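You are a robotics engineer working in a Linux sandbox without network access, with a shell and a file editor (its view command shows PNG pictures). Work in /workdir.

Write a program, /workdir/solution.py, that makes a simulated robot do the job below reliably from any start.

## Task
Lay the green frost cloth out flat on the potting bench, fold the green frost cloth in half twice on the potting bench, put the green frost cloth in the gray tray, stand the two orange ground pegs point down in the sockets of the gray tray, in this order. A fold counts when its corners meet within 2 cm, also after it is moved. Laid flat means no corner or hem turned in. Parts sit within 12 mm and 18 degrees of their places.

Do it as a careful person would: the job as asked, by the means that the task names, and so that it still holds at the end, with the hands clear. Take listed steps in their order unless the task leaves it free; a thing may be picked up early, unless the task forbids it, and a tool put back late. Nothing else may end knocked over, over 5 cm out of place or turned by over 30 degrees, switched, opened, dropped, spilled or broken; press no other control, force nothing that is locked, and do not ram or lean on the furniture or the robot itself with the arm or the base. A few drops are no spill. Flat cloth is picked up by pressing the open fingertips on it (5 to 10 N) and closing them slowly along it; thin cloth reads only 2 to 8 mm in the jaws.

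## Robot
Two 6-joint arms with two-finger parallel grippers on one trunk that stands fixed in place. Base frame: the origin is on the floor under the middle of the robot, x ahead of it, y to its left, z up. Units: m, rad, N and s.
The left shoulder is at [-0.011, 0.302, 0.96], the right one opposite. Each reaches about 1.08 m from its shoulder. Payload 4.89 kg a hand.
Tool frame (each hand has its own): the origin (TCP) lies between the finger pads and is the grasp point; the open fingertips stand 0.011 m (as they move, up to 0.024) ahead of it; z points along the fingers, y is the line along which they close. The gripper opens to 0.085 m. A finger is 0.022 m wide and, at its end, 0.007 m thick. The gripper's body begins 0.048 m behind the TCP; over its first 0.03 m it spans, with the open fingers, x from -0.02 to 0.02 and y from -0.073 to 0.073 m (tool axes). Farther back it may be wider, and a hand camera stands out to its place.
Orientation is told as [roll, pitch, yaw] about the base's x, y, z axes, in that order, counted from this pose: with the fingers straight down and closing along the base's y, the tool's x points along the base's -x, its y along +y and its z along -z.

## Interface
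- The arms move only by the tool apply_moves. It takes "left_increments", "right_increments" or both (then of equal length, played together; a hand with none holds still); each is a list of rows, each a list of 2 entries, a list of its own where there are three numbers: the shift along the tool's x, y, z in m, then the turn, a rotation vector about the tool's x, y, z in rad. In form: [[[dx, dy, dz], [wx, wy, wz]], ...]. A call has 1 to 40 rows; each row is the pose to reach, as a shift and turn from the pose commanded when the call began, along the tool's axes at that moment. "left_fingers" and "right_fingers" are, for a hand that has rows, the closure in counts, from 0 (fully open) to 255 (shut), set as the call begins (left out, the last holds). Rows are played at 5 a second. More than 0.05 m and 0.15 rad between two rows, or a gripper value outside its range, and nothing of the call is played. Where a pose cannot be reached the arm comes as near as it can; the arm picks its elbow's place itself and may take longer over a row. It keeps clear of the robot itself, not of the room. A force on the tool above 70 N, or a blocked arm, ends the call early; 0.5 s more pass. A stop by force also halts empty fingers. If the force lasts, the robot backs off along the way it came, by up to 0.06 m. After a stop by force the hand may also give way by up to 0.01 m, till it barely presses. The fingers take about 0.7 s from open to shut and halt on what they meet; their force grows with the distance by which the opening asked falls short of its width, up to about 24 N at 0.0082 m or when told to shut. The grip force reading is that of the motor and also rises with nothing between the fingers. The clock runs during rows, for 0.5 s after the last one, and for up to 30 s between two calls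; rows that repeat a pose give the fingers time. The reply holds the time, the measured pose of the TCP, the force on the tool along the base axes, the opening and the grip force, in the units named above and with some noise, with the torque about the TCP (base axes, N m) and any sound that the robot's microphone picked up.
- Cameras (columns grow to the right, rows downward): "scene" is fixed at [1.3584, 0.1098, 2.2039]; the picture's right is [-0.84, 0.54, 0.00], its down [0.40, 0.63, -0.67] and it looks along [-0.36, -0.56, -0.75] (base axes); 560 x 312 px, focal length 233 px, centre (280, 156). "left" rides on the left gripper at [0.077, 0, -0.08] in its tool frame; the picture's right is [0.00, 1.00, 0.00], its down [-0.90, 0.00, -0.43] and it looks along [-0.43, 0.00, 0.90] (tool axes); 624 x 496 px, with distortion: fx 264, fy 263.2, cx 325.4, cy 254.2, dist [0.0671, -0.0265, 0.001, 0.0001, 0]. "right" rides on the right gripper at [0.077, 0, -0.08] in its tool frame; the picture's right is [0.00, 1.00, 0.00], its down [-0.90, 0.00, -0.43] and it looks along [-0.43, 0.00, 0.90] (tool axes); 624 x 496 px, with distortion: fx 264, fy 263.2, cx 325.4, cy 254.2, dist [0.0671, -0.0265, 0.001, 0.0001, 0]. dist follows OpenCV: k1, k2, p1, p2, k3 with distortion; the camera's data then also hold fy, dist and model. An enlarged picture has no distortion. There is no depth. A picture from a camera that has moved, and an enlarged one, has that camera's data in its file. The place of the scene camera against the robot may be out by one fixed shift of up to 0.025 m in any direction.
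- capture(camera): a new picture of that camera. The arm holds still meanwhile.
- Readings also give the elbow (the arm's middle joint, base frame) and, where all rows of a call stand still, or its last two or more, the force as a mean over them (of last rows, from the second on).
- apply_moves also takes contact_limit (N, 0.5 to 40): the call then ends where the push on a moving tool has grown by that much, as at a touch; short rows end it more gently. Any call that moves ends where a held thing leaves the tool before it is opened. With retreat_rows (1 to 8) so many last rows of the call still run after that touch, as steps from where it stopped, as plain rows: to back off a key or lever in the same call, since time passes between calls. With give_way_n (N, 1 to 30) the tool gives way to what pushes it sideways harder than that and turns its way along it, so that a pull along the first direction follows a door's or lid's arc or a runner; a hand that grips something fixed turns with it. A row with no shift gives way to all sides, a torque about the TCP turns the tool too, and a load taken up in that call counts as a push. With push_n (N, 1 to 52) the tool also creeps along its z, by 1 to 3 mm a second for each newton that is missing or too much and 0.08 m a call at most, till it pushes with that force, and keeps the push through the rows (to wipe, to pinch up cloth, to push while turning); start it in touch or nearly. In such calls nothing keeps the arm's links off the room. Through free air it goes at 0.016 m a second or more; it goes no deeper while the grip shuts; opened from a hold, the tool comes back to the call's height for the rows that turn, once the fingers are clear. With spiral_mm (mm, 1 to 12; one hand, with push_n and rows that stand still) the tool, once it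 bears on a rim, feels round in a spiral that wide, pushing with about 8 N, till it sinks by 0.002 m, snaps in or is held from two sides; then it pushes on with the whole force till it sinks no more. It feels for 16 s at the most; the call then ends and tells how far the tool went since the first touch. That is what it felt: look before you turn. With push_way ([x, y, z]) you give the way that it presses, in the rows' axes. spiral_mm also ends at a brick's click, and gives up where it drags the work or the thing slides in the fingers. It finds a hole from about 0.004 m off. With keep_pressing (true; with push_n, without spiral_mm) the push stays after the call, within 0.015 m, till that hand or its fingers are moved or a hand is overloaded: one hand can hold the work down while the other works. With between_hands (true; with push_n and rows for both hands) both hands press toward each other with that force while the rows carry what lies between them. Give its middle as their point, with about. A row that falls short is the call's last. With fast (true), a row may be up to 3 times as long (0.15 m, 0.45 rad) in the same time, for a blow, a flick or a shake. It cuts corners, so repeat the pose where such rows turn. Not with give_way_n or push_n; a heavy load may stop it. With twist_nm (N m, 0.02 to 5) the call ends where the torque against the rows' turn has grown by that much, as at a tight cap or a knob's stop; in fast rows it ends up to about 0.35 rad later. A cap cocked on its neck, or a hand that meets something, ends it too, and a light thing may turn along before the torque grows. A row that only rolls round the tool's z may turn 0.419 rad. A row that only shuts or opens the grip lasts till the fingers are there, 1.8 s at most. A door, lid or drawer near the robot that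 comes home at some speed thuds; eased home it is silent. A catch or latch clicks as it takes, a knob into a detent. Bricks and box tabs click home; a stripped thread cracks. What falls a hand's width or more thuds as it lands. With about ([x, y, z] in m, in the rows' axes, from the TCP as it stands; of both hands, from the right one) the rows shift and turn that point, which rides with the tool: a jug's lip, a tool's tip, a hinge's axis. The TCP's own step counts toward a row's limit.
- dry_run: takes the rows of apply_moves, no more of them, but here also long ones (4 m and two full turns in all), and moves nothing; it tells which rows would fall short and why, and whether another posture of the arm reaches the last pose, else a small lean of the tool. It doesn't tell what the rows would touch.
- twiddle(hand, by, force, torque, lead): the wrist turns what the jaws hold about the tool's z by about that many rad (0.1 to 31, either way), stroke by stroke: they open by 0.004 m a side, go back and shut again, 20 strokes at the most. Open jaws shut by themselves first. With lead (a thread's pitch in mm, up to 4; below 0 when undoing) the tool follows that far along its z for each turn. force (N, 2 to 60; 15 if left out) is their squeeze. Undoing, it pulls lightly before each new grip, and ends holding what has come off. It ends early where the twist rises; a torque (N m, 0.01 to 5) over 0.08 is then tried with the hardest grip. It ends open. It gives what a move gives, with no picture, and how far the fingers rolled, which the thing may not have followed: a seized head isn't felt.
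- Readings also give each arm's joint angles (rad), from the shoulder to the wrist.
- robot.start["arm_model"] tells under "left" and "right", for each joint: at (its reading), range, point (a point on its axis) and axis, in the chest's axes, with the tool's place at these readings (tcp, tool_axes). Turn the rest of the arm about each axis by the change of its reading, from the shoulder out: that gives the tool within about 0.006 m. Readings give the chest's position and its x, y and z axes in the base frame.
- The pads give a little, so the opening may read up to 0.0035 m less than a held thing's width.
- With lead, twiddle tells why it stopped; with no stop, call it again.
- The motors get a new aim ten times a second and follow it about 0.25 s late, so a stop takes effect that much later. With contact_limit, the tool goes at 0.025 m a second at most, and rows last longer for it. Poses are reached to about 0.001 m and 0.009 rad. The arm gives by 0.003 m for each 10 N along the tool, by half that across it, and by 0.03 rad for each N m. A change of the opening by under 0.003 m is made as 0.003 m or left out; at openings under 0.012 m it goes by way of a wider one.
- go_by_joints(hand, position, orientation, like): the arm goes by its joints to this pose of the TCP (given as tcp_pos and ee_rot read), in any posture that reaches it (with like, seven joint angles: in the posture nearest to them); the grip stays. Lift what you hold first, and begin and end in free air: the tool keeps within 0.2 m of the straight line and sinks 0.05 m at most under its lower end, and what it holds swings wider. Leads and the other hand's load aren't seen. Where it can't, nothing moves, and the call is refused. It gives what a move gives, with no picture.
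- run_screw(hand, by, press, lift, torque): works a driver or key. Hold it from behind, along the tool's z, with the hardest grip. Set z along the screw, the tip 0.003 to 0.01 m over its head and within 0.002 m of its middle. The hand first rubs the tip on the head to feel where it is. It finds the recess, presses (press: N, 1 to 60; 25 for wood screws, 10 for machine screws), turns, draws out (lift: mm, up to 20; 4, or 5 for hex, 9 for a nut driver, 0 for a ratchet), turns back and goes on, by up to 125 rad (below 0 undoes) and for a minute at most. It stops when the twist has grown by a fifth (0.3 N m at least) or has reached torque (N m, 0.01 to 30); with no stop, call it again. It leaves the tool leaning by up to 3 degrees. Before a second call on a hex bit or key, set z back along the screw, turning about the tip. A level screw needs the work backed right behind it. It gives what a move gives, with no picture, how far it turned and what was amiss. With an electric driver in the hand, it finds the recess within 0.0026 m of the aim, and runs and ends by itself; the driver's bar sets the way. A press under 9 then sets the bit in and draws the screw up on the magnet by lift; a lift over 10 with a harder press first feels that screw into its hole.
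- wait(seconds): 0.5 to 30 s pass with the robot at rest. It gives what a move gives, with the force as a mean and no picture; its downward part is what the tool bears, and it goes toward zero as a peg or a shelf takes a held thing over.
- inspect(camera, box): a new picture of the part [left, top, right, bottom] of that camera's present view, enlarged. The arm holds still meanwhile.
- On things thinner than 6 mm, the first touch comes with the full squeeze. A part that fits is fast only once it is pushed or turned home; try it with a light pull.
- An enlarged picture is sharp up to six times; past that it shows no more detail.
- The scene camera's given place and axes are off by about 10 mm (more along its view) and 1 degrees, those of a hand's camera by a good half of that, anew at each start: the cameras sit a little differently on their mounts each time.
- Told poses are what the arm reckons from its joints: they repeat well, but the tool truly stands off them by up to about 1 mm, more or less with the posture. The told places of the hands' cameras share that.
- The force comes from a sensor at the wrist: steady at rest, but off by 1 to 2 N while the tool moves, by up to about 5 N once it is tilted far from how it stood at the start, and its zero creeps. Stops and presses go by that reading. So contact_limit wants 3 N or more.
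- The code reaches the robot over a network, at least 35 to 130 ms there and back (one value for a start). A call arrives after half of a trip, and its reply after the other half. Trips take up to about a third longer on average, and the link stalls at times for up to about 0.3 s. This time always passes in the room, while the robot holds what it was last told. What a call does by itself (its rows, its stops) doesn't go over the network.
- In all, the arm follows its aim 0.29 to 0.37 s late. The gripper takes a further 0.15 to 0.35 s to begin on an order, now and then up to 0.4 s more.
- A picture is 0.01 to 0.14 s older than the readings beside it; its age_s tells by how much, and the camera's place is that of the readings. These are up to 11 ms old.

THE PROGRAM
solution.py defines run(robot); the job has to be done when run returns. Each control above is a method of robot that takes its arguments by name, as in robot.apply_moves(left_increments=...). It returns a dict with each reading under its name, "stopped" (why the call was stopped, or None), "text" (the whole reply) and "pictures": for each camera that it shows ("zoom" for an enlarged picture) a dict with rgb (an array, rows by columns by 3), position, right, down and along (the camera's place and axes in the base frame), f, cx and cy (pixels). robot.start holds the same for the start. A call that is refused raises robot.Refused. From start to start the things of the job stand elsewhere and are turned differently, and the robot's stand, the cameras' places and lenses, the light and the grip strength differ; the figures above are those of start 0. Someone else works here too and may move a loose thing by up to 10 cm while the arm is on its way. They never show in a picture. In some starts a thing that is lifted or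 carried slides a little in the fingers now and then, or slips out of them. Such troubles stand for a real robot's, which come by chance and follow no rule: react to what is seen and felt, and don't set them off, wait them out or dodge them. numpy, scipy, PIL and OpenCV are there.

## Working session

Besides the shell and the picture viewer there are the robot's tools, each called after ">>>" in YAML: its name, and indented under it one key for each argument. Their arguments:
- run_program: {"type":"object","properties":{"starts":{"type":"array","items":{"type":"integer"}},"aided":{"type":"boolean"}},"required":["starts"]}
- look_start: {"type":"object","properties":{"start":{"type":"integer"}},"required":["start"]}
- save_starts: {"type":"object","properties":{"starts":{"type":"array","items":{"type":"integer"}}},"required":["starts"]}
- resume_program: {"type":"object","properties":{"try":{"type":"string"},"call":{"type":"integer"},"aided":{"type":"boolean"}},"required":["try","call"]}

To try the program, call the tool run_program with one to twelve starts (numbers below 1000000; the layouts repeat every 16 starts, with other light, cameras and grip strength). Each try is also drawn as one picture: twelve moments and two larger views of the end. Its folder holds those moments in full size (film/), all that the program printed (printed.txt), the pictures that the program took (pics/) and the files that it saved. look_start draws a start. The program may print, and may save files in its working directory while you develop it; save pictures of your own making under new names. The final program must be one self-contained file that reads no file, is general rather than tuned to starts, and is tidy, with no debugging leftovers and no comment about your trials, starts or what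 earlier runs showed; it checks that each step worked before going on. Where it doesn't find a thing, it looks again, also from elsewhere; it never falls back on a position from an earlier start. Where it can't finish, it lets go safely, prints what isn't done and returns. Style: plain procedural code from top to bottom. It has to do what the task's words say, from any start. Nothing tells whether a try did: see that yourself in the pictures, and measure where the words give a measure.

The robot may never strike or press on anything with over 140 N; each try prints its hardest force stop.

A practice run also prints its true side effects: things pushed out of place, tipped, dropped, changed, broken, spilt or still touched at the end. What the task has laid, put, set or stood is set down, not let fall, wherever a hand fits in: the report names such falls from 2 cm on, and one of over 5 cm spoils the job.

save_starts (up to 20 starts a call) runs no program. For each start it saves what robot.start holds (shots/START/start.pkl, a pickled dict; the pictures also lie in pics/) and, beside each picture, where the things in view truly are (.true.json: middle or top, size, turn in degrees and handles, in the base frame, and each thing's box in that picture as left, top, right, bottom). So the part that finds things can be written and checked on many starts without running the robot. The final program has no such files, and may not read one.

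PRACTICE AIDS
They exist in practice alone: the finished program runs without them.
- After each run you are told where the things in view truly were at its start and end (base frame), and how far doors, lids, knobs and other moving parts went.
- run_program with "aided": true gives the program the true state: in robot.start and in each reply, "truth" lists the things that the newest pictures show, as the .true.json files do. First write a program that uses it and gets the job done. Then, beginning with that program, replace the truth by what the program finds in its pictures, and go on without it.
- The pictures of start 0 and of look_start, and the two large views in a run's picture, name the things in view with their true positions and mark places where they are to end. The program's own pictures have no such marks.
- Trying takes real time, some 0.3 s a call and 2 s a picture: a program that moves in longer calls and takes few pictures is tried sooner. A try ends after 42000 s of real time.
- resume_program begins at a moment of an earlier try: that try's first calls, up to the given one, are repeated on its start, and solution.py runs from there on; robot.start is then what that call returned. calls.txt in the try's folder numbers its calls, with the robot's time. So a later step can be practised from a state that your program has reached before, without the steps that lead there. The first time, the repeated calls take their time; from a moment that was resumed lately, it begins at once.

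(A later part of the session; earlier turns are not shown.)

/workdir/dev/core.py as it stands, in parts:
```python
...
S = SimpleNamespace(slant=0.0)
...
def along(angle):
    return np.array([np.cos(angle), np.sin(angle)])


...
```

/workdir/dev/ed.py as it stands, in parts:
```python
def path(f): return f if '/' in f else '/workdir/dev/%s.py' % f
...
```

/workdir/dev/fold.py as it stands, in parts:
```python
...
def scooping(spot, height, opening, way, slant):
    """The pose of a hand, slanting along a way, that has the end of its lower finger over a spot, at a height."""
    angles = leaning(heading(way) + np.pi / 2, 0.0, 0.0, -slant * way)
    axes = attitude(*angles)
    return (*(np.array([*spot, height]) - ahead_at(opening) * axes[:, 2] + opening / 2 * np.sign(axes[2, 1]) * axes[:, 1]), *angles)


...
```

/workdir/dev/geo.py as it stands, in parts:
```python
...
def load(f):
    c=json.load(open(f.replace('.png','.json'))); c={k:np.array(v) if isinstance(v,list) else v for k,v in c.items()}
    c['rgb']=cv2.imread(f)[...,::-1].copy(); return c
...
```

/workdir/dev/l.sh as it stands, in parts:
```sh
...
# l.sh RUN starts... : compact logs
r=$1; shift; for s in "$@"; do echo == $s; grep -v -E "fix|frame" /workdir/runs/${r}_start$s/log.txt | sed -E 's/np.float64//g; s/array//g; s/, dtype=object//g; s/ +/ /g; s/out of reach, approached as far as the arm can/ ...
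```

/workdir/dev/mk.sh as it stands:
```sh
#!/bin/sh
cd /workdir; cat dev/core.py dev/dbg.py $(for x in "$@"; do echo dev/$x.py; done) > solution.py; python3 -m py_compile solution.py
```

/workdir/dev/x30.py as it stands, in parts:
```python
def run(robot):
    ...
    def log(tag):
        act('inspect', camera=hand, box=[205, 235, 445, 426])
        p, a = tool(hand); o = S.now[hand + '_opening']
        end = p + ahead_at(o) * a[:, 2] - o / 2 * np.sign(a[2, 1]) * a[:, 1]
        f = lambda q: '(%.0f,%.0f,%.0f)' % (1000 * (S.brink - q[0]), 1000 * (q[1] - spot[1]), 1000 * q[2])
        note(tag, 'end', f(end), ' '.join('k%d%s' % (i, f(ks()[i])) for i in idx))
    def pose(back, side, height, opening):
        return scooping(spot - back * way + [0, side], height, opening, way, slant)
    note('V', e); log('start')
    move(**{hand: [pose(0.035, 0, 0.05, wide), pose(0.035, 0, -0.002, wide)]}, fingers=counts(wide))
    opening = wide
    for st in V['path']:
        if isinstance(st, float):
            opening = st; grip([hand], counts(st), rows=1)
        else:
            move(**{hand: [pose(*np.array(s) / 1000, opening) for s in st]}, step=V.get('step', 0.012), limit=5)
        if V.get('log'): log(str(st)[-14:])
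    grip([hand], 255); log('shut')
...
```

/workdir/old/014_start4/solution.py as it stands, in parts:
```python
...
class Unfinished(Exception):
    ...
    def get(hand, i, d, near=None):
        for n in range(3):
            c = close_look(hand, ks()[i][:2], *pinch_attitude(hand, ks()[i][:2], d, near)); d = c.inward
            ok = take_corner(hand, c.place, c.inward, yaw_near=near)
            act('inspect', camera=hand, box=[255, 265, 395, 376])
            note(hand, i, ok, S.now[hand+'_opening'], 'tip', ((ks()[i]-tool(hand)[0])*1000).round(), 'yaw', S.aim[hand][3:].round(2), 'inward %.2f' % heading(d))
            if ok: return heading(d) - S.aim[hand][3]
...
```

>>> resume_program:
  try: "091_start39"
  call: 205
  aided: true

```text
start 39: the program ran to its end; ended at 423 s after 21 calls; force stops 0; side effects: frost cloth is still touched; picture: runs/096_start39/film.png
truly, at the start (base frame, m): green frost cloth middle [0.577, -0.203, 0.823], its own corners [[0.554, -0.091, 0.801], [0.471, -0.19, 0.806], [0.66, -0.313, 0.801], [0.695, -0.164, 0.801]], 23% lying open; potting bench top [0.96, 0.36, 0.8], turned -90.0 degrees; gray tray top [0.714, 0.2, 0.817], turned -90.0 degrees; orange ground peg middle [0.487, 0.268, 0.82], turned 180.0 degrees; orange ground peg middle [0.487, 0.132, 0.82], turned 0.0 degrees; gray tray middle [0.701, 0.2, 0.838], turned -90.0 degrees; frost kit board middle [0.662, 0.2, 0.806], turned -90.0 degrees; ball of twine middle [0.827, 0.441, 0.835], turned -105.0 degrees; potting scoop middle [0.705, 0.497, 0.821], turned -79.0 degrees; mycorrhizae pouch middle [0.959, 0.278, 0.854], turned -121.0 degrees; pouch top middle [1.019, 0.242, 0.927]; small spray bottle middle [0.77, -0.585, 0.912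], turned 110.0 degrees; small spray bottle trigger middle [0.78, -0.614, 0.98], turned to -0.0 degrees (shut 0.0, open 20.0); plant label middle [0.828, 0.535, 0.801], turned -90.0 degrees
truly, at the end (base frame, m): green frost cloth middle [0.519, -0.154, 0.804], its own corners [[0.41, -0.083, 0.837], [0.411, -0.08, 0.836], [0.417, -0.078, 0.833], [0.415, -0.085, 0.83]], 26% lying open; potting bench top [0.96, 0.36, 0.8], turned -90.0 degrees; gray tray top [0.714, 0.2, 0.817], turned -90.0 degrees; orange ground peg middle [0.487, 0.268, 0.82], turned 180.0 degrees; orange ground peg middle [0.487, 0.132, 0.82], turned 0.0 degrees; barbed cap middle [0.582, -0.12, 0.531], turned -90.0 degrees; small spray bottle trigger middle [0.78, -0.614, 0.98], turned to -0.0 degrees (shut 0.0, open 20.0); frost kit board middle [0.662, 0.2, 0.806], turned -90.0 degrees; small spray bottle middle [0.77, -0.585, 0.912], turned 110.0 degrees; gray tray middle [0.701, 0.2, 0.838], turned -90.0 degrees; drip parts board middle [0.675, -0.09, 0.509], turned -90.0 degrees
truly, parts that move: small spray bottle trigger turns from 0 (shut) to 20 (open) degrees: -0 at the start, -0 to -0 on the way, -0 at the end
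```

>>> resume_program:
  try: "091_start39"
  call: 205
  aided: true

```text
start 39: the program ran to its end; ended at 420 s after 25 calls; force stops 0; side effects: frost cloth is still touched; picture: runs/097_start39/film.png
truly, at the start (base frame, m): green frost cloth middle [0.577, -0.203, 0.823], its own corners [[0.554, -0.091, 0.801], [0.471, -0.19, 0.806], [0.66, -0.313, 0.801], [0.695, -0.164, 0.801]], 23% lying open; potting bench top [0.96, 0.36, 0.8], turned -90.0 degrees; gray tray top [0.714, 0.2, 0.817], turned -90.0 degrees; orange ground peg middle [0.487, 0.268, 0.82], turned 180.0 degrees; orange ground peg middle [0.487, 0.132, 0.82], turned 0.0 degrees; gray tray middle [0.701, 0.2, 0.838], turned -90.0 degrees; frost kit board middle [0.662, 0.2, 0.806], turned -90.0 degrees; ball of twine middle [0.827, 0.441, 0.835], turned -105.0 degrees; potting scoop middle [0.705, 0.497, 0.821], turned -79.0 degrees; mycorrhizae pouch middle [0.959, 0.278, 0.854], turned -121.0 degrees; pouch top middle [1.019, 0.242, 0.927]; small spray bottle middle [0.77, -0.585, 0.912], turned 110.0 degrees; small spray bottle trigger middle [0.78, -0.614, 0.98], turned to -0.0 degrees (shut 0.0, open 20.0); plant label middle [0.828, 0.535, 0.801], turned -90.0 degrees
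truly, at the end (base frame, m): green frost cloth middle [0.521, -0.156, 0.806], its own corners [[0.412, -0.085, 0.845], [0.412, -0.083, 0.845], [0.419, -0.081, 0.842], [0.417, -0.087, 0.839]], 26% lying open; potting bench top [0.96, 0.36, 0.8], turned -90.0 degrees; gray tray top [0.714, 0.2, 0.817], turned -90.0 degrees; orange ground peg middle [0.487, 0.268, 0.82], turned 180.0 degrees; orange ground peg middle [0.487, 0.132, 0.82], turned 0.0 degrees; small spray bottle trigger middle [0.78, -0.614, 0.98], turned to -0.0 degrees (shut 0.0, open 20.0); barbed cap middle [0.582, -0.12, 0.531], turned -90.0 degrees; frost kit board middle [0.662, 0.2, 0.806], turned -90.0 degrees; small spray bottle middle [0.77, -0.585, 0.912], turned 110.0 degrees; gray tray middle [0.701, 0.2, 0.838], turned -90.0 degrees; drip parts board middle [0.675, -0.09, 0.509], turned -90.0 degrees
truly, parts that move: small spray bottle trigger turns from 0 (shut) to 20 (open) degrees: -0 at the start, -0 to -0 on the way, -0 at the end
```

>>> resume_program:
  try: "091_start39"
  call: 205
  aided: true

```text
start 39: the program ran to its end; ended at 412 s after 13 calls; force stops 0; side effects: frost cloth is still touched; picture: runs/098_start39/film.png
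truly, at the start (base frame, m): green frost cloth middle [0.577, -0.203, 0.823], its own corners [[0.554, -0.091, 0.801], [0.471, -0.19, 0.806], [0.66, -0.313, 0.801], [0.695, -0.164, 0.801]], 23% lying open; potting bench top [0.96, 0.36, 0.8], turned -90.0 degrees; gray tray top [0.714, 0.2, 0.817], turned -90.0 degrees; orange ground peg middle [0.487, 0.268, 0.82], turned 180.0 degrees; orange ground peg middle [0.487, 0.132, 0.82], turned 0.0 degrees; gray tray middle [0.701, 0.2, 0.838], turned -90.0 degrees; frost kit board middle [0.662, 0.2, 0.806], turned -90.0 degrees; ball of twine middle [0.827, 0.441, 0.835], turned -105.0 degrees; potting scoop middle [0.705, 0.497, 0.821], turned -79.0 degrees; mycorrhizae pouch middle [0.959, 0.278, 0.854], turned -121.0 degrees; pouch top middle [1.019, 0.242, 0.927]; small spray bottle middle [0.77, -0.585, 0.912], turned 110.0 degrees; small spray bottle trigger middle [0.78, -0.614, 0.98], turned to -0.0 degrees (shut 0.0, open 20.0); plant label middle [0.828, 0.535, 0.801], turned -90.0 degrees
truly, at the end (base frame, m): green frost cloth middle [0.524, -0.158, 0.808], its own corners [[0.423, -0.094, 0.859], [0.423, -0.091, 0.86], [0.429, -0.09, 0.856], [0.427, -0.096, 0.853]], 25% lying open; potting bench top [0.96, 0.36, 0.8], turned -90.0 degrees; gray tray top [0.714, 0.2, 0.817], turned -90.0 degrees; orange ground peg middle [0.487, 0.268, 0.82], turned 180.0 degrees; orange ground peg middle [0.487, 0.132, 0.82], turned 0.0 degrees; small spray bottle trigger middle [0.78, -0.614, 0.98], turned to -0.0 degrees (shut 0.0, open 20.0); frost kit board middle [0.662, 0.2, 0.806], turned -90.0 degrees; small spray bottle middle [0.77, -0.585, 0.912], turned 110.0 degrees; gray tray middle [0.701, 0.2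, 0.838], turned -90.0 degrees
truly, parts that move: small spray bottle trigger turns from 0 (shut) to 20 (open) degrees: -0 at the start, -0 to -0 on the way, -0 at the end
```

>>> resume_program:
  try: "091_start34"
  call: 166
  aided: true

```text
start 34: the program ran to its end; ended at 358 s after 31 calls; force stops 0; side effects: frost cloth is still touched; picture: runs/099_start34/film.png
truly, at the start (base frame, m): green frost cloth middle [0.59, -0.19, 0.827], its own corners [[0.567, -0.079, 0.801], [0.491, -0.189, 0.806], [0.673, -0.289, 0.801], [0.718, -0.173, 0.801]], 21% lying open; potting bench top [1.01, 0.41, 0.8], turned -90.0 degrees; gray tray top [0.764, 0.25, 0.817], turned -90.0 degrees; orange ground peg middle [0.537, 0.318, 0.82], turned 180.0 degrees; orange ground peg middle [0.537, 0.182, 0.82], turned 0.0 degrees; frost kit board middle [0.712, 0.25, 0.806], turned -90.0 degrees; gray tray middle [0.751, 0.25, 0.838], turned -90.0 degrees; potting scoop middle [0.749, 0.57, 0.821], turned -102.0 degrees; ball of twine middle [0.88, 0.49, 0.835], turned -83.0 degrees
truly, at the end (base frame, m): green frost cloth middle [0.554, -0.186, 0.803], its own corners [[0.465, 0.033, 0.841], [0.467, 0.031, 0.838], [0.484, -0.418, 0.801], [0.488, -0.407, 0.818]], 51% lying open; gray tray top [0.764, 0.25, 0.817], turned -90.0 degrees; orange ground peg middle [0.537, 0.318, 0.82], turned 180.0 degrees; orange ground peg middle [0.537, 0.182, 0.82], turned 0.0 degrees; frost kit board middle [0.712, 0.25, 0.806], turned -90.0 degrees; small spray bottle trigger middle [0.83, -0.564, 0.98], turned to -0.0 degrees (shut 0.0, open 20.0); gray tray middle [0.751, 0.25, 0.838], turned -90.0 degrees; small spray bottle middle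 [0.82, -0.535, 0.912], turned 110.0 degrees
truly, parts that move: small spray bottle trigger turns from 0 (shut) to 20 (open) degrees: -0 at the start, -0 to -0 on the way, -0 at the end
```

>>> resume_program:
  try: "091_start34"
  call: 166
  aided: true

```text
start 34: the program ran to its end; ended at 355 s after 27 calls; force stops 0; side effects: frost cloth is still touched; picture: runs/100_start34/film.png
truly, at the start (base frame, m): green frost cloth middle [0.59, -0.19, 0.827], its own corners [[0.567, -0.079, 0.801], [0.491, -0.189, 0.806], [0.673, -0.289, 0.801], [0.718, -0.173, 0.801]], 21% lying open; potting bench top [1.01, 0.41, 0.8], turned -90.0 degrees; gray tray top [0.764, 0.25, 0.817], turned -90.0 degrees; orange ground peg middle [0.537, 0.318, 0.82], turned 180.0 degrees; orange ground peg middle [0.537, 0.182, 0.82], turned 0.0 degrees; frost kit board middle [0.712, 0.25, 0.806], turned -90.0 degrees; gray tray middle [0.751, 0.25, 0.838], turned -90.0 degrees; potting scoop middle [0.749, 0.57, 0.821], turned -102.0 degrees; ball of twine middle [0.88, 0.49, 0.835], turned -83.0 degrees
truly, at the end (base frame, m): green frost cloth middle [0.554, -0.186, 0.803], its own corners [[0.464, 0.03, 0.844], [0.479, 0.013, 0.826], [0.484, -0.418, 0.801], [0.488, -0.407, 0.818]], 51% lying open; gray tray top [0.764, 0.25, 0.817], turned -90.0 degrees; orange ground peg middle [0.537, 0.318, 0.82], turned 180.0 degrees; orange ground peg middle [0.537, 0.182, 0.82], turned 0.0 degrees; frost kit board middle [0.712, 0.25, 0.806], turned -90.0 degrees; small spray bottle trigger middle [0.83, -0.564, 0.98], turned to -0.0 degrees (shut 0.0, open 20.0); gray tray middle [0.751, 0.25, 0.838], turned -90.0 degrees; barbed cap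 middle [0.632, -0.07, 0.531], turned -90.0 degrees; barbed cap middle [0.632, -0.128, 0.531], turned -90.0 degrees; small spray bottle middle [0.82, -0.535, 0.912], turned 110.0 degrees; drip parts board middle [0.725, -0.04, 0.509], turned -90.0 degrees
truly, parts that move: small spray bottle trigger turns from 0 (shut) to 20 (open) degrees: -0 at the start, -0 to -0 on the way, -0 at the end
```

```bash
cd /workdir && cat runs/09[6-9]_*/log.txt runs/100_*/log.txt | cut -c7-150
```

```text
V 0
start end (18,-27,114) k1(20,16,-3) k3(19,9,-3) k2(16,17,-2) k0(21,12,2)
shut end (8,-3,10) k1(18,10,26) k3(14,6,20) k2(12,12,23) k0(19,8,27)
up end (9,-1,20) k1(18,12,37) k3(15,7,31) k2(12,14,34) k0(20,9,38)
RES 0.004 k0(-0,-2,-23) k1(-3,-0,-23) k2(-9,0,-19) k3(-2,0,-14)
V 1
start end (18,-27,113) k1(20,16,-3) k3(19,9,-3) k2(16,17,-2) k0(21,12,2)
, (0, 0, -30)] end (11,0,-30) k1(20,16,-3) k3(19,9,-3) k2(16,17,-2) k0(21,12,2)
[(0, 0, 12)] end (11,0,11) k1(18,13,25) k3(16,8,21) k2(13,14,24) k0(19,7,27)
0.039 end (7,-4,15) k1(14,8,34) k3(11,3,27) k2(9,9,32) k0(14,2,38)
[(0, 0, 12)] end (11,-1,12) k1(18,12,26) k3(15,8,22) k2(12,14,25) k0(19,8,28)
0.027 end (8,-4,16) k1(14,6,36) k3(11,3,28) k2(8,8,33) k0(14,2,38)
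[(0, 0, 12)] end (11,1,12) k1(18,12,26) k3(15,8,22) k2(12,14,24) k0(19,9,27)
0.014 end (8,-2,17) k1(14,7,35) k3(11,4,29) k2(8,9,32) k0(14,3,38)
[(0, 0, 12)] end (11,-0,12) k1(19,11,26) k3(16,7,21) k2(12,13,24) k0(19,8,27)
shut end (9,-2,16) k1(18,9,31) k3(14,5,25) k2(10,11,28) k0(18,7,31)
up end (9,-2,31) k1(18,9,46) k3(13,5,40) k2(10,11,43) k0(18,7,46)
RES 0.0036 k0(-1,-2,-20) k1(-2,-1,-21) k2(-9,-1,-16) k3(-3,-0,-12)
V 2
start end (18,-27,113) k1(20,16,-3) k3(19,9,-3) k2(16,17,-2) k0(21,12,2)
, (0, 0, -30)] end (11,-0,-30) k1(20,16,-3) k3(19,9,-3) k2(16,17,-2) k0(21,12,2)
[(0, 0, 12)] end (12,0,12) k1(18,12,26) k3(16,8,21) k2(13,14,25) k0(19,7,28)
shut end (-1,-12,29) k1(8,0,45) k3(4,-4,38) k2(2,2,41) k0(8,-3,44)
up end (-2,-12,44) k1(7,1,61) k3(3,-4,54) k2(1,2,57) k0(7,-2,60)
RES 0.004 k0(-1,-2,-20) k1(-4,-1,-22) k2(-9,-1,-17) k3(-3,0,-13)
V 3
start end (18,54,114) k1(5,1,-15) k0(19,12,-3)
(0, -25, -26)] end (3,-24,-26) k1(5,1,-15) k0(19,12,-3)
(0, -25, -10)] end (3,-25,-10) k1(10,-1,-10) k0(19,12,6)
(0, -12, -10)] end (3,-13,-10) k1(18,8,-1) k0(20,12,7)
[(0, 0, -8)] end (3,1,-8) k1(18,9,5) k0(19,12,11)
[(0, 0, 8)] end (3,-0,8) k1(16,6,19) k0(15,7,27)
0.039 end (-2,-0,12) k1(11,5,23) k0(8,6,33)
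[(0, 0, 8)] end (2,0,8) k1(16,5,20) k0(14,7,28)
0.027 end (-2,0,12) k1(11,5,24) k0(8,6,33)
[(0, 0, 8)] end (3,-1,8) k1(17,4,19) k0(14,5,29)
0.014 end (-1,-1,12) k1(12,4,24) k0(9,5,33)
[(0, 0, 8)] end (3,0,8) k1(16,5,20) k0(14,6,28)
shut end (-0,0,13) k1(13,5,24) k0(15,7,26)
up end (-0,0,28) k1(13,5,38) k0(15,7,41)
RES 0.0023 k0(-7,0,-20) k1(-5,1,-17)
V 4
start end (18,54,114) k1(5,1,-15) k0(19,12,-3)
 (0, -9, -30)] end (12,-9,-30) k1(5,1,-15) k0(19,12,-3)
[(0, -9, -10)] end (12,-9,-11) k1(4,-5,-8) k0(20,11,8)
[(0, -9, 8)] end (12,-9,8) k1(2,-9,8) k0(17,6,25)
0.039 end (10,-15,12) k1(1,-14,11) k0(14,1,33)
[(0, -9, 8)] end (12,-9,8) k1(2,-10,7) k0(17,7,24)
0.027 end (10,-13,12) k1(1,-13,10) k0(14,1,32)
[(0, -9, 8)] end (12,-10,8) k1(2,-10,7) k0(17,7,25)
0.014 end (10,-14,13) k1(-0,-14,11) k0(14,0,34)
[(0, -9, 8)] end (12,-9,8) k1(2,-10,6) k0(17,7,24)
shut end (11,-12,12) k1(1,-12,10) k0(16,4,28)
up end (11,-12,28) k1(1,-13,26) k0(16,4,44)
RES 0.0023 k0(-2,-0,-23) k1(-9,0,5)
```

```bash
cd /workdir
cat > dev/variants.txt <<'E'
[dict(log=1, wide=0.052, path=[[(25,-25,-26),(0,-25,-26)],[(0,-25,-10)],[(0,-12,-10)],[(0,0,-8)],[(0,0,8)]]),
 dict(log=1, wide=0.052, path=[[(25,-25,-26,400),(0,-25,-26,400)],[(0,-25,-10,400)],[(0,-10,-10,400)],[(0,0,-8)],[(0,0,8)]]),
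 dict(log=1, wide=0.065, slant=0.6, skew=-0.4, path=[[(25,-25,-30),(0,-25,-30)],[(0,-25,-12)],[(0,-12,-12)],[(0,0,-10)],[(0,0,8)]]),
]
E
python3 - <<'E'
p='/workdir/dev/x30.py'; s=open(p).read()
s=s.replace("""    def pose(back, side, height, opening):
        return scooping(spot - back * way + [0, side], height, opening, way, slant)""","""    def pose(back, side, height, *more):
        way = along(V.get('skew', 0.0) + sum(more[:-1]) - np.pi / 4)
        return scooping([S.brink - 0.003 + 0.011 * way[1], spot[1] + side] - back * way, height, more[-1], way, slant)""")
s=s.replace("[pose(0.035, 0, 0.05, wide), pose(0.035, 0, -0.002, wide)]","[pose(0.035, f[1], z, *f[3:], wide) for f in [np.array(V['path'][0][0]) / 1000] for z in (0.05, -0.002)]")
open(p,'w').write(s)
E
echo 0 > dev/exp.txt; dev/mk.sh flat fold x30; python3 - <<'E'
import pickle,glob,numpy as np,os
seen={}
for f in glob.glob('/workdir/dev/cal/*.pkl'):
    n=int(os.path.basename(f)[:-4]); c=pickle.load(open(f,'rb')); seen.setdefault(n%16,[]).append(n)
print(sorted(seen.items()))
E
sed -n 1,40p dev/mock2.py
```

```text
[(0, [32, 0, 16]), (1, [33, 17, 1]), (2, [2, 34]), (3, [35, 3, 19]), (5, [21, 37, 5]), (7, [39, 23, 7]), (8, [24, 8, 40]), (9, [25, 41, 9]), (10, [26, 10, 42]), (11, [43, 11, 27]), (13, [45, 29]), (14, [30, 46, 14]), (15, [31, 15])]
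exec(open('/workdir/dev/mock.py').read().split("if __name__")[0])
snap = lambda h: {'rgb': 0}
oblique = boxed = dump = lambda *a, **k: None
D.v2 = 1
can_go = lambda *a: True
slide0 = slide
def slide(hand, start, shift):
    slide0(hand, start, shift); G.poly = np.array(G.poly) + shift; r.append(('slide', shift.round(3)))
import re
for n in map(int, sys.argv[1:]):
    begin(n); D.thick = 0; r = []
    pinch0 = globals().setdefault("pinch0", pinch); pinch = lambda h, hold, *a: (r.append((h[0], round(hold.yaw, 1), hold.tilt, hold.spot.round(2).tolist())), pinch0(h, hold, *a))[1]
    note = lambda *a: r.append(' '.join(map(str, a))) if re.search('no stance|unseen|scoop$' + '|by' * (len(sys.argv) < 4), str(a[0])) else None
    G.poly = rect(-0.235, 0.139, -0.633, -0.18); line = overview(); G.bad = {}; G.spans = [0.425]; r.append(first_fold(line)); r = r[-1:]
    y = scooping_line(); G.poly = rect(S.brink - 0.023, S.brink + 0.164, y - LONG, y); G.spans = [0.16]; D.thick = 1; r.append(second_fold())
    y = min(y, -0.245); G.poly = rect(S.brink - 0.023, S.brink + 0.203, y - 0.187, y); r.append(into_tray()); G.poly = rect(-0.113, 0.113, -0.093, 0.093); r.append(lies_in_tray()); out_of_tray(); put_down("right")
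    report(n, re.sub(r' +', ' ', str(r)))
```

>>> resume_program:
  try: "091_start34"
  call: 166
  aided: true

```text
start 34: the program ran to its end; ended at 350 s after 19 calls; force stops 0; side effects: frost cloth is still touched; picture: runs/101_start34/film.png
truly, at the start (base frame, m): green frost cloth middle [0.59, -0.19, 0.827], its own corners [[0.567, -0.079, 0.801], [0.491, -0.189, 0.806], [0.673, -0.289, 0.801], [0.718, -0.173, 0.801]], 21% lying open; potting bench top [1.01, 0.41, 0.8], turned -90.0 degrees; gray tray top [0.764, 0.25, 0.817], turned -90.0 degrees; orange ground peg middle [0.537, 0.318, 0.82], turned 180.0 degrees; orange ground peg middle [0.537, 0.182, 0.82], turned 0.0 degrees; frost kit board middle [0.712, 0.25, 0.806], turned -90.0 degrees; gray tray middle [0.751, 0.25, 0.838], turned -90.0 degrees; potting scoop middle [0.749, 0.57, 0.821], turned -102.0 degrees; ball of twine middle [0.88, 0.49, 0.835], turned -83.0 degrees
truly, at the end (base frame, m): green frost cloth middle [0.555, -0.187, 0.802], its own corners [[0.474, 0.022, 0.851], [0.473, 0.026, 0.787], [0.484, -0.418, 0.801], [0.488, -0.407, 0.818]], 50% lying open; gray tray top [0.764, 0.25, 0.817], turned -90.0 degrees; orange ground peg middle [0.537, 0.318, 0.82], turned 180.0 degrees; orange ground peg middle [0.537, 0.182, 0.82], turned 0.0 degrees; frost kit board middle [0.712, 0.25, 0.806], turned -90.0 degrees; gray tray middle [0.751, 0.25, 0.838], turned -90.0 degrees; small spray bottle trigger middle [0.83, -0.564, 0.98], turned to -0.0 degrees (shut 0.0, open 20.0); small spray bottle middle [0.82, -0.535, 0.912], turned 110.0 degrees; drip parts board middle [0.725, -0.04, 0.509], turned -90.0 degrees
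truly, parts that move: small spray bottle trigger turns from 0 (shut) to 20 (open) degrees: -0 at the start, -0 to -0 on the way, -0 at the end
```

>>> resume_program:
  try: "091_start34"
  call: 166
  aided: true

```text
start 34: the program ran to its end; ended at 351 s after 19 calls; force stops 0; side effects: frost cloth is still touched; picture: runs/102_start34/film.png
truly, at the start (base frame, m): green frost cloth middle [0.59, -0.19, 0.827], its own corners [[0.567, -0.079, 0.801], [0.491, -0.189, 0.806], [0.673, -0.289, 0.801], [0.718, -0.173, 0.801]], 21% lying open; potting bench top [1.01, 0.41, 0.8], turned -90.0 degrees; gray tray top [0.764, 0.25, 0.817], turned -90.0 degrees; orange ground peg middle [0.537, 0.318, 0.82], turned 180.0 degrees; orange ground peg middle [0.537, 0.182, 0.82], turned 0.0 degrees; frost kit board middle [0.712, 0.25, 0.806], turned -90.0 degrees; gray tray middle [0.751, 0.25, 0.838], turned -90.0 degrees; potting scoop middle [0.749, 0.57, 0.821], turned -102.0 degrees; ball of twine middle [0.88, 0.49, 0.835], turned -83.0 degrees
truly, at the end (base frame, m): green frost cloth middle [0.555, -0.187, 0.803], its own corners [[0.475, 0.021, 0.85], [0.476, 0.019, 0.848], [0.484, -0.418, 0.801], [0.488, -0.407, 0.818]], 50% lying open; gray tray top [0.764, 0.25, 0.817], turned -90.0 degrees; orange ground peg middle [0.537, 0.318, 0.82], turned 180.0 degrees; orange ground peg middle [0.537, 0.182, 0.82], turned 0.0 degrees; frost kit board middle [0.712, 0.25, 0.806], turned -90.0 degrees; gray tray middle [0.751, 0.25, 0.838], turned -90.0 degrees; small spray bottle trigger middle [0.83, -0.564, 0.98], turned to -0.0 degrees (shut 0.0, open 20.0); small spray bottle middle [0.82, -0.535, 0.912], turned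 110.0 degrees; drip parts board middle [0.725, -0.04, 0.509], turned -90.0 degrees
truly, parts that move: small spray bottle trigger turns from 0 (shut) to 20 (open) degrees: -0 at the start, -0 to -0 on the way, -0 at the end
```

>>> resume_program:
  try: "091_start34"
  call: 166
  aided: true

```text
start 34: the program ran to its end; ended at 349 s after 19 calls; force stops 0; side effects: none; picture: runs/103_start34/film.png
truly, at the start (base frame, m): green frost cloth middle [0.59, -0.19, 0.827], its own corners [[0.567, -0.079, 0.801], [0.491, -0.189, 0.806], [0.673, -0.289, 0.801], [0.718, -0.173, 0.801]], 21% lying open; potting bench top [1.01, 0.41, 0.8], turned -90.0 degrees; gray tray top [0.764, 0.25, 0.817], turned -90.0 degrees; orange ground peg middle [0.537, 0.318, 0.82], turned 180.0 degrees; orange ground peg middle [0.537, 0.182, 0.82], turned 0.0 degrees; frost kit board middle [0.712, 0.25, 0.806], turned -90.0 degrees; gray tray middle [0.751, 0.25, 0.838], turned -90.0 degrees; potting scoop middle [0.749, 0.57, 0.821], turned -102.0 degrees; ball of twine middle [0.88, 0.49, 0.835], turned -83.0 degrees
truly, at the end (base frame, m): green frost cloth middle [0.555, -0.187, 0.801], its own corners [[0.459, 0.031, 0.802], [0.474, 0.027, 0.786], [0.484, -0.418, 0.801], [0.488, -0.407, 0.818]], 50% lying open; gray tray top [0.764, 0.25, 0.817], turned -90.0 degrees; orange ground peg middle [0.537, 0.318, 0.82], turned 180.0 degrees; orange ground peg middle [0.537, 0.182, 0.82], turned 0.0 degrees; frost kit board middle [0.712, 0.25, 0.806], turned -90.0 degrees; small spray bottle trigger middle [0.83, -0.564, 0.98], turned to -0.0 degrees (shut 0.0, open 20.0); gray tray middle [0.751, 0.25, 0.838], turned -90.0 degrees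; small spray bottle middle [0.82, -0.535, 0.912], turned 110.0 degrees
truly, parts that move: small spray bottle trigger turns from 0 (shut) to 20 (open) degrees: -0 at the start, -0 to -0 on the way, -0 at the end
```

```bash
cd /workdir && cat runs/10[1-3]_*/log.txt | cut -c7-150
```

```text
V 0
start end (18,54,114) k1(5,1,-15) k0(19,12,-3)
(0, -25, -26)] end (11,-25,-26) k1(5,1,-15) k0(19,12,-3)
(0, -25, -10)] end (11,-25,-11) k1(4,-7,-3) k0(19,11,13)
(0, -12, -10)] end (11,-12,-9) k1(4,-4,-7) k0(20,11,9)
[(0, 0, -8)] end (11,-0,-8) k1(8,0,-13) k0(20,12,5)
[(0, 0, 8)] end (10,1,8) k1(8,0,-13) k0(17,8,19)
shut end (-3,-12,25) k1(8,0,-13) k0(5,-3,36)
up end (-2,-13,40) k1(7,0,-13) k0(6,-4,51)
RES 0.0017 k0(-2,0,-16) k1(-4,53,20)
V 1
start end (18,-31,114) k1(5,1,-15) k0(19,12,-3)
25, -26, 400)] end (7,-25,-26) k1(5,1,-15) k0(19,12,-3)
25, -10, 400)] end (7,-25,-10) k1(7,0,-6) k0(18,10,13)
10, -10, 400)] end (7,-10,-10) k1(18,9,5) k0(20,11,9)
[(0, 0, -8)] end (11,1,-7) k1(18,8,3) k0(20,12,5)
[(0, 0, 8)] end (11,-0,7) k1(16,6,16) k0(17,8,19)
shut end (-2,-13,25) k1(4,-7,33) k0(5,-5,36)
up end (-2,-13,40) k1(4,-7,48) k0(5,-5,50)
RES 0.0023 k0(-2,0,-15) k1(-1,0,-12)
V 2
start end (18,54,114) k1(5,1,-15) k0(19,12,-3)
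(0, -25, -30)] end (13,-25,-30) k1(1,2,-17) k0(12,-7,-3)
(0, -25, -12)] end (13,-25,-11) k1(1,1,-2) k0(14,-7,17)
(0, -12, -12)] end (13,-12,-13) k1(1,7,-2) k0(19,6,16)
[(0, 0, -10)] end (14,0,-10) k1(1,3,-14) k0(21,7,5)
[(0, 0, 8)] end (13,-0,8) k1(6,1,-3) k0(18,3,19)
shut end (2,-28,22) k1(-3,-19,15) k0(-0,-46,27)
up end (1,-29,36) k1(6,1,-14) k0(21,6,2)
RES 0.0 k0(5,52,6) k1(-7,53,24)
```

```bash
cd /workdir
cat > dev/t23.py <<'E'
import re, sys, numpy as np
for s in sys.argv[2:]:
    L = open(f'runs/{sys.argv[1]}_start{s}/log.txt').read().split('\n')
    sp = [(i, re.search(r"span (\S+) \[\(\S+, 'k(\d) (\d+)'.*?\(\S+, 'k(\d) (\d+)'", l)) for i, l in enumerate(L) if ' span ' in l]
    sp = [(i, m) for i, m in sp if m]
    for (i, m), (j, n) in zip(sp, sp[1:]):
        if float(m[1]) > 0.45 and any('tips' in l for l in L[i:j]) and not any(' tail ' in l for l in L[i:j]):
            K = np.array(eval(L[i+1].split(' ')[-1])); p = int(m[2]); sh, lo = p ^ 1, 3 - p
            f = lambda k: '(%d,%d,%d)' % (k[0] + 170, -195 - k[1], 473 - k[2])
            G = np.array(eval(next(l for l in L[i+2:j] if 'over open' in l).split(' ')[-1]))
            print(s, L[i].split()[0], m[1][2:], 'off', m[3], m[5], 'short', f(K[sh]), 'long', f(K[lo]), '| laid', *[str(G[q].tolist()).replace(' ', '') for q in (sh, lo)], '->', {sh: 'SHORT', lo: 'LONG'}.get(int(n[4]), 'diag'), n[5])
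E
python3 dev/t23.py 091 32 33 34 35 37 39 40 41 42 43 45 46
```

```text
32 100 508 off 23 82 short (-10,189,253) long (2,366,205) | laid [-89,-374,1] [-136,-556,1] -> LONG 45
32 470 458 off 31 154 short (41,187,264) long (12,374,148) | laid [-25,-367,9] [-187,-582,4] -> SHORT 8
32 584 587 off 17 9 short (-50,256,168) long (-33,360,248) | laid [-227,-438,1] [-129,-540,2] -> LONG 9
33 164 581 off 29 24 short (-32,253,255) long (48,326,216) | laid [-148,-443,1] [-100,-522,1] -> diag 149
33 325 493 off 12 47 short (-5,216,264) long (-13,280,286) | laid [-89,-416,1] [-88,-474,1] -> LONG 17
33 589 533 off 46 5 short (-7,174,199) long (24,277,180) | laid [-200,-359,3] [-170,-473,1] -> LONG 98
33 828 555 off 17 13 short (12,208,249) long (30,282,195) | laid [-89,-406,1] [-153,-475,1] -> LONG 68
33 960 513 off 26 61 short (11,196,263) long (-3,320,166) | laid [-85,-383,6] [-176,-505,5] -> LONG 41
33 1125 483 off 28 110 short (4,163,298) long (-16,395,131) | laid [-34,-351,1] [-224,-589,2] -> SHORT 25
33 1260 587 off 35 24 short (22,250,236) long (-14,326,225) | laid [-142,-427,24] [-165,-508,1] -> SHORT 16
33 1365 520 off 27 22 short (-42,179,183) long (8,314,273) | laid [-245,-359,1] [-86,-484,4] -> LONG 8
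34 122 516 off 25 84 short (-11,205,282) long (38,365,174) | laid [-29,-385,1] [-118,-531,1] -> LONG 30
34 538 456 off 6 150 short (33,186,267) long (-17,393,156) | laid [-47,-364,21] [-201,-561,1] -> SHORT 13
34 648 576 off 25 12 short (49,246,226) long (-46,333,244) | laid [-53,-433,1] [-136,-519,1] -> SHORT 23
34 803 492 off 18 26 short (6,234,198) long (18,324,245) | laid [-142,-402,7] [-76,-478,1] -> LONG 123
35 119 504 off 7 45 short (24,255,223) long (-25,188,32) | laid [-99,-421,2] [-268,-366,1] -> SHORT 16
35 224 597 off 15 16 short (45,252,246) long (-47,350,247) | laid [-34,-442,1] [-134,-539,1] -> SHORT 24
35 327 577 off 6 24 short (17,232,240) long (-8,337,250) | laid [-62,-421,1] [-95,-520,10] -> LONG 6
35 836 576 off 12 4 short (-16,236,241) long (14,373,196) | laid [-89,-408,3] [-135,-542,1] -> LONG 25
37 109 508 off 4 95 short (-28,114,95) long (16,377,206) | laid [-239,-295,0] [-121,-543,0] -> LONG 24
37 542 478 off 40 40 short (-21,180,212) long (10,319,261) | laid [-167,-357,0] [-51,-514,0] -> LONG 10
37 972 488 off 7 116 short (-19,201,273) long (-9,361,197) | laid [-77,-380,8] [-156,-539,0] -> SHORT 13
37 1082 589 off 25 12 short (51,238,227) long (-51,339,244) | laid [-50,-430,0] [-155,-526,0] -> SHORT 11
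37 1213 559 off 26 9 short (-30,224,222) long (-36,316,243) | laid [-161,-399,6] [-130,-489,0] -> LONG 39
37 1316 557 off 4 29 short (-44,251,234) long (35,315,248) | laid [-196,-428,2] [-41,-506,0] -> LONG 8
39 110 529 off 25 24 short (56,180,138) long (24,336,274) | laid [-122,-361,2] [-10,-518,2] -> LONG 12
39 584 536 off 13 26 short (11,225,222) long (-18,339,210) | laid [-111,-401,13] [-170,-515,13] -> SHORT 11
39 718 558 off 3 12 short (9,253,-12) long (-48,318,225) | laid [-37,-426,2] [-172,-500,2] -> SHORT 6
39 837 562 off 6 7 short (-1,235,228) long (-10,313,234) | laid [-90,-407,11] [-105,-488,12] -> LONG 13
39 986 560 off 4 13 short (32,232,230) long (-44,339,235) | laid [-54,-420,2] [-144,-521,2] -> SHORT 6
39 1088 537 off 12 7 short (21,214,230) long (-29,315,255) | laid [-87,-393,5] [-107,-502,2] -> LONG 22
39 1232 512 off 20 39 short (67,169,162) long (-10,324,239) | laid [-97,-344,13] [-85,-512,2] -> SHORT 1
39 1358 577 off 23 1 short (40,244,226) long (-54,344,222) | laid [-45,-431,2] [-182,-524,2] -> SHORT 22
40 136 523 off 6 83 short (-26,192,236) long (15,374,203) | laid [-107,-372,3] [-115,-536,1] -> LONG 134
40 785 540 off 23 31 short (84,212,192) long (-72,318,228) | laid [-45,-409,1] [-141,-519,1] -> SHORT 24
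40 996 576 off 3 15 short (-34,229,247) long (-17,330,216) | laid [-125,-419,1] [-133,-513,1] -> LONG 24
40 1236 585 off 7 8 short (-21,248,248) long (52,355,226) | laid [-109,-428,1] [-77,-543,20] -> LONG 9
41 282 513 off 51 15 short (43,112,57) long (35,215,42) | laid [-170,-282,16] [-188,-397,1] -> diag 138
41 402 458 off 34 167 short (-28,287,174) long (-12,290,307) | laid [-201,-457,1] [-32,-464,1] -> LONG 29
41 851 467 off 161 6 short (9,-61,136) long (1,479,-19) | laid [-179,-136,12] [-234,-647,9] -> diag 42
41 904 476 off 145 42 short (11,-15,150) long (4,484,18) | laid [-162,-168,1] [-243,-637,22] -> diag 12
41 1115 574 off 14 28 short (-29,269,249) long (39,344,224) | laid [-124,-456,1] [-80,-526,1] -> LONG 56
41 1345 582 off 6 24 short (-31,254,240) long (-15,340,223) | laid [-152,-434,1] [-137,-523,5] -> LONG 55
42 105 511 off 18 38 short (27,255,206) long (-1,196,129) | laid [-113,-432,4] [-187,-371,1] -> SHORT 14
42 198 471 off 24 14 short (46,241,238) long (-65,341,236) | laid [-28,-423,1] [-154,-519,1] -> SHORT 5
42 339 486 off 169 7 short (25,106,135) long (23,246,186) | laid [-157,-272,1] [-121,-412,1] -> LONG 40
42 752 467 off 30 13 short (37,216,223) long (-21,305,267) | laid [-50,-389,1] [-88,-483,4] -> LONG 7
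42 1030 567 off 7 6 short (3,246,250) long (7,333,240) | laid [-89,-444,8] [-117,-535,12] -> SHORT 23
42 1204 570 off 24 11 short (-58,244,230) long (58,344,228) | laid [-163,-431,1] [-53,-518,1] -> LONG 3
43 326 568 off 6 7 short (-20,241,249) long (40,339,235) | laid [-102,-423,2] [-63,-520,8] -> LONG 10
43 845 537 off 13 24 short (47,235,226) long (-35,358,235) | laid [-60,-415,1] [-133,-537,1] -> SHORT 189
43 962 481 off 24 35 short (33,256,188) long (-26,329,256) | laid [-107,-444,1] [-126,-525,1] -> SHORT 55
43 1233 511 off 17 44 short (-46,226,203) long (49,310,262) | laid [-211,-412,7] [-27,-498,1] -> LONG 6
45 104 452 off 11 6 short (33,187,272) long (34,291,76) | laid [-16,-364,8] [-143,-463,12] -> SHORT 6
45 208 575 off 25 5 short (46,243,226) long (-38,337,238) | laid [-53,-427,1] [-140,-524,1] -> SHORT 4
45 318 535 off 12 4 short (46,219,255) long (-33,291,216) | laid [-26,-408,2] [-149,-474,1] -> diag 116
45 367 471 off 11 116 short (23,252,189) long (-4,261,274) | laid [-113,-432,4] [-55,-453,1] -> LONG 24
45 1129 546 off 6 23 short (-19,223,243) long (17,346,226) | laid [-103,-416,1] [-97,-538,1] -> LONG 24
46 108 516 off 25 101 short (-39,270,213) long (18,299,281) | laid [-172,-453,1] [-7,-485,1] -> LONG 5
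46 497 468 off 25 165 short (-11,156,278) long (41,405,136) | laid [-51,-335,1] [-140,-580,20] -> diag 12
46 544 572 off 25 12 short (7,219,235) long (42,402,87) | laid [-69,-408,1] [-168,-580,6] -> LONG 29
46 725 505 off 23 54 short (-42,262,215) long (42,313,273) | laid [-169,-452,1] [-6,-498,1] -> LONG 9
```

```bash
cd /workdir && cat > dev/t24.py <<'E'
import re, sys, numpy as np
out = {'good': [], 'bad': [], 'short': []}
for s in sys.argv[2:]:
    L = open(f'runs/{sys.argv[1]}_start{s}/log.txt').read().split('\n')
    sp = [(i, re.search(r"span (\S+) \[\(\S+, 'k(\d) (\d+)'.*?\(\S+, 'k(\d) (\d+)'", l)) for i, l in enumerate(L) if ' span ' in l]
    sp = [(i, m) for i, m in sp if m]
    for (i, m), (j, n) in zip(sp, sp[1:]):
        t = [l for l in L[i:j] if 'tips' in l]
        if t and not any(' tail ' in l for l in L[i:j]):
            p = int(m[2]); T = [(float(a), float(b)) for a, b in re.findall(r'np.float64\(([-\d.]+)\), (?:np.float64\()?([-\d.]+)', t[0])]
            T.sort(key=lambda c: 25 * abs(c[0] - 0.433) - np.clip(c[1], -2, -0.7))
            kind = 'short' if int(n[4]) == p ^ 1 else 'good' if int(n[4]) == 3 - p and int(n[5]) < 35 else 'bad'
            out[kind].append('%s/%s ' % (n[1][2:], n[5]) + ' '.join('%.0f:%.1f' % (1000 * a, b) for a, b in T))
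for k, v in out.items(): print(k, ' | '.join(v))
E
python3 dev/t24.py 091 32 33 34 35 37 39 40 41 42 43 45 46; for s in 33 35 39 40 42 45; do echo "== $s"; awk '/ tail /{if(!n)t=$1; n++; buf=buf "\n" $0; next} /pinch left|no stance/{if(n) buf=buf "\n" $0} / span | area /{ if(n>=4) print buf; n=0; buf=""}' runs/091_start$s/log.txt | sed -E 's/np.float64//g; s/array//; s/ +/ /g' | cut -c1-70 | head -14; done
```

```text
good 419/9 375:0.2 | 395/17 291:-0.8 338:-4.0 | 414/8 344:-0.8 | 405/30 390:-2.7 308:-0.1 | 394/24 376:0.2 | 405/6 371:-0.1 309:0.4 | 422/25 445:-2.5 392:-3.0 278:0.6 | 402/23 390:-4.0 | 410/24 380:-0.1 97:-1.1 | 411/10 389:-0.1 | 412/8 389:-0.0 | 412/12 414:1.0 | 412/13 338:-2.4 279:-1.1 | 357/22 346:-2.9 270:-0.7 | 426/6 378:0.3 426:-2.1 | 394/24 348:-0.7 280:-4.0 | 420/9 402:-4.0 477:-3.4 | 464/11 398:1.0 | 410/29 376:-4.0 | 387/7 342:-0.9 294:0.7 | 412/3 390:0.3 | 430/11 395:-4.0 | 413/10 385:-2.3 284:-1.0 | 404/6 387:1.0 | 383/24 331:-4.0 | 357/23 454:-2.2 362:-1.7 286:0.2 | 413/24 396:-1.2 | 408/5 396:0.3 | 416/29 405:-1.5 297:-4.0 | 416/9 405:0.9
bad 427/45 422:-2.0 255:-0.7 | 438/149 446:-3.7 370:-4.0 | 381/98 338:-2.7 | 352/68 345:-2.1 280:-1.2 | 392/41 361:-1.7 267:-1.0 | 423/123 401:-2.9 346:-0.8 | 576/4 472:0.4 115:-0.7 | 378/39 317:-3.1 233:-0.5 | 512/39 468:0.2 265:-1.4 | 463/134 375:-0.3 427:-3.3 241:0.3 | 164/80 367:-0.1 181:-4.0 | 540/31 511:0.7 338:0.7 | 123/138 127:-4.0 | 476/42 411:-4.0 | 473/12 417:-0.7 | 440/56 431:-4.0 | 379/55 339:-4.0 | 468/40 286:-3.5 258:-2.9 138:-0.5 | 349/55 339:-4.0 273:-3.3 | 471/116 415:-3.1 325:0.1 | 572/12 541:0.6 346:-2.8 261:-2.1
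short 328/8 302:-0.8 136:-3.0 | 346/25 290:-1.6 | 348/16 280:-4.0 | 336/13 302:-4.0 | 351/23 324:0.3 | 326/16 283:0.2 | 351/24 342:0.1 | 327/13 269:-0.8 | 336/11 323:-0.0 | 313/11 264:-2.6 | 332/6 329:0.9 | 326/6 311:0.9 | 241/1 359:-4.0 226:0.2 | 335/22 326:0.7 | 330/24 310:0.7 | 284/14 286:-0.6 | 330/5 332:-0.1 | 233/14 210:-4.0 | 337/23 309:-0.3 | 388/189 366:-2.5 305:-0.2 | 298/55 302:-1.7 | 323/6 307:0.9 | 331/4 318:0.7
== 33

 701 tail (([-0.213, -0.357]), (-1.4)) k3 130
 702 tail (([-0.201, -0.358]), (-2.9)) k3 130
 727 tail (([-0.23 , -0.382]), (-0.4)) k3 136
 729 tail (([-0.226, -0.363]), (-2.0)) k3 133
== 35

 698 tail (([-0.23 , -0.394]), (0.4)) k2 41
 699 tail (([-0.229, -0.379]), (-0.1)) k2 41
 721 tail (([-0.222, -0.397]), (0.1)) k2 45
 722 tail (([-0.222, -0.387]), (0.4)) k2 45
== 39

 663 tail (([-0.191, -0.348]), (-2.0)) k3 13
 665 tail (([-0.188, -0.349]), (-1.5)) k3 13
 688 tail (([-0.207, -0.353]), (-2.6)) k3 13
 690 tail (([-0.191, -0.229]), (-2.5)) k3 13
 699 pinch left 0.016 0.0023 k1 3 p6
== 40

 860 tail (([-0.23 , -0.386]), (-0.1)) k0 24
 862 tail (([-0.228, -0.379]), (-0.4)) k0 24
 890 tail (([-0.212, -0.398]), (-0.0)) k0 24
 892 tail (([-0.211, -0.396]), (-0.2)) k0 24

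 1092 tail None k1 38
 1094 tail None k1 37
 1120 tail None k1 38
 1121 tail None k1 38
== 42

 550 tail (([-0.228, -0.364]), (-2.6)) k0 25
 552 tail (([-0.226, -0.353]), (-1.8)) k0 25
 580 tail (([-0.219, -0.382]), (-1.5)) k0 24
 582 tail (([-0.217, -0.366]), (-0.8)) k0 24

 1102 tail None k3 22
 1103 tail None k3 23
 1128 tail None k3 23
 1129 tail None k3 22
== 45

 813 tail (([-0.227, -0.362]), (-0.2)) k1 33
 814 tail (([-0.218, -0.349]), (-1.2)) k1 34
 837 tail (([-0.208, -0.354]), (0.3)) k1 35
 838 tail (([-0.201, -0.339]), (0.7)) k1 35
```

```bash
cd /workdir && python3 - <<'E'
import glob, re, cv2, numpy as np
rows=[]
for s,t in ((40,1092),(42,1102),(35,698)):
    L=open(f'runs/091_start{s}/log.txt').read().split('\n')
    n=sum(' over open' in l and int(l.split()[0])<t for l in L if l.strip())
    fs=sorted(glob.glob(f'runs/091_start{s}/*_*.jpg'), key=lambda f:int(re.search(r'/(\d+)_[a-z]',f.split('start')[1])[1]))
    k=[i for i,f in enumerate(fs) if f.endswith('_over.jpg')][n-1]
    sel=[f for f in fs[k:k+16] if 'tail' in f or 'over' in f][:9]
    ims=[cv2.resize(cv2.imread(f),(200,200)) for f in sel]; ims+=[ims[0]*0]*(9-len(ims)); rows.append(np.hstack(ims))
cv2.imwrite('dev/m.png',np.vstack(rows))
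E
```

```text
(no output)
```

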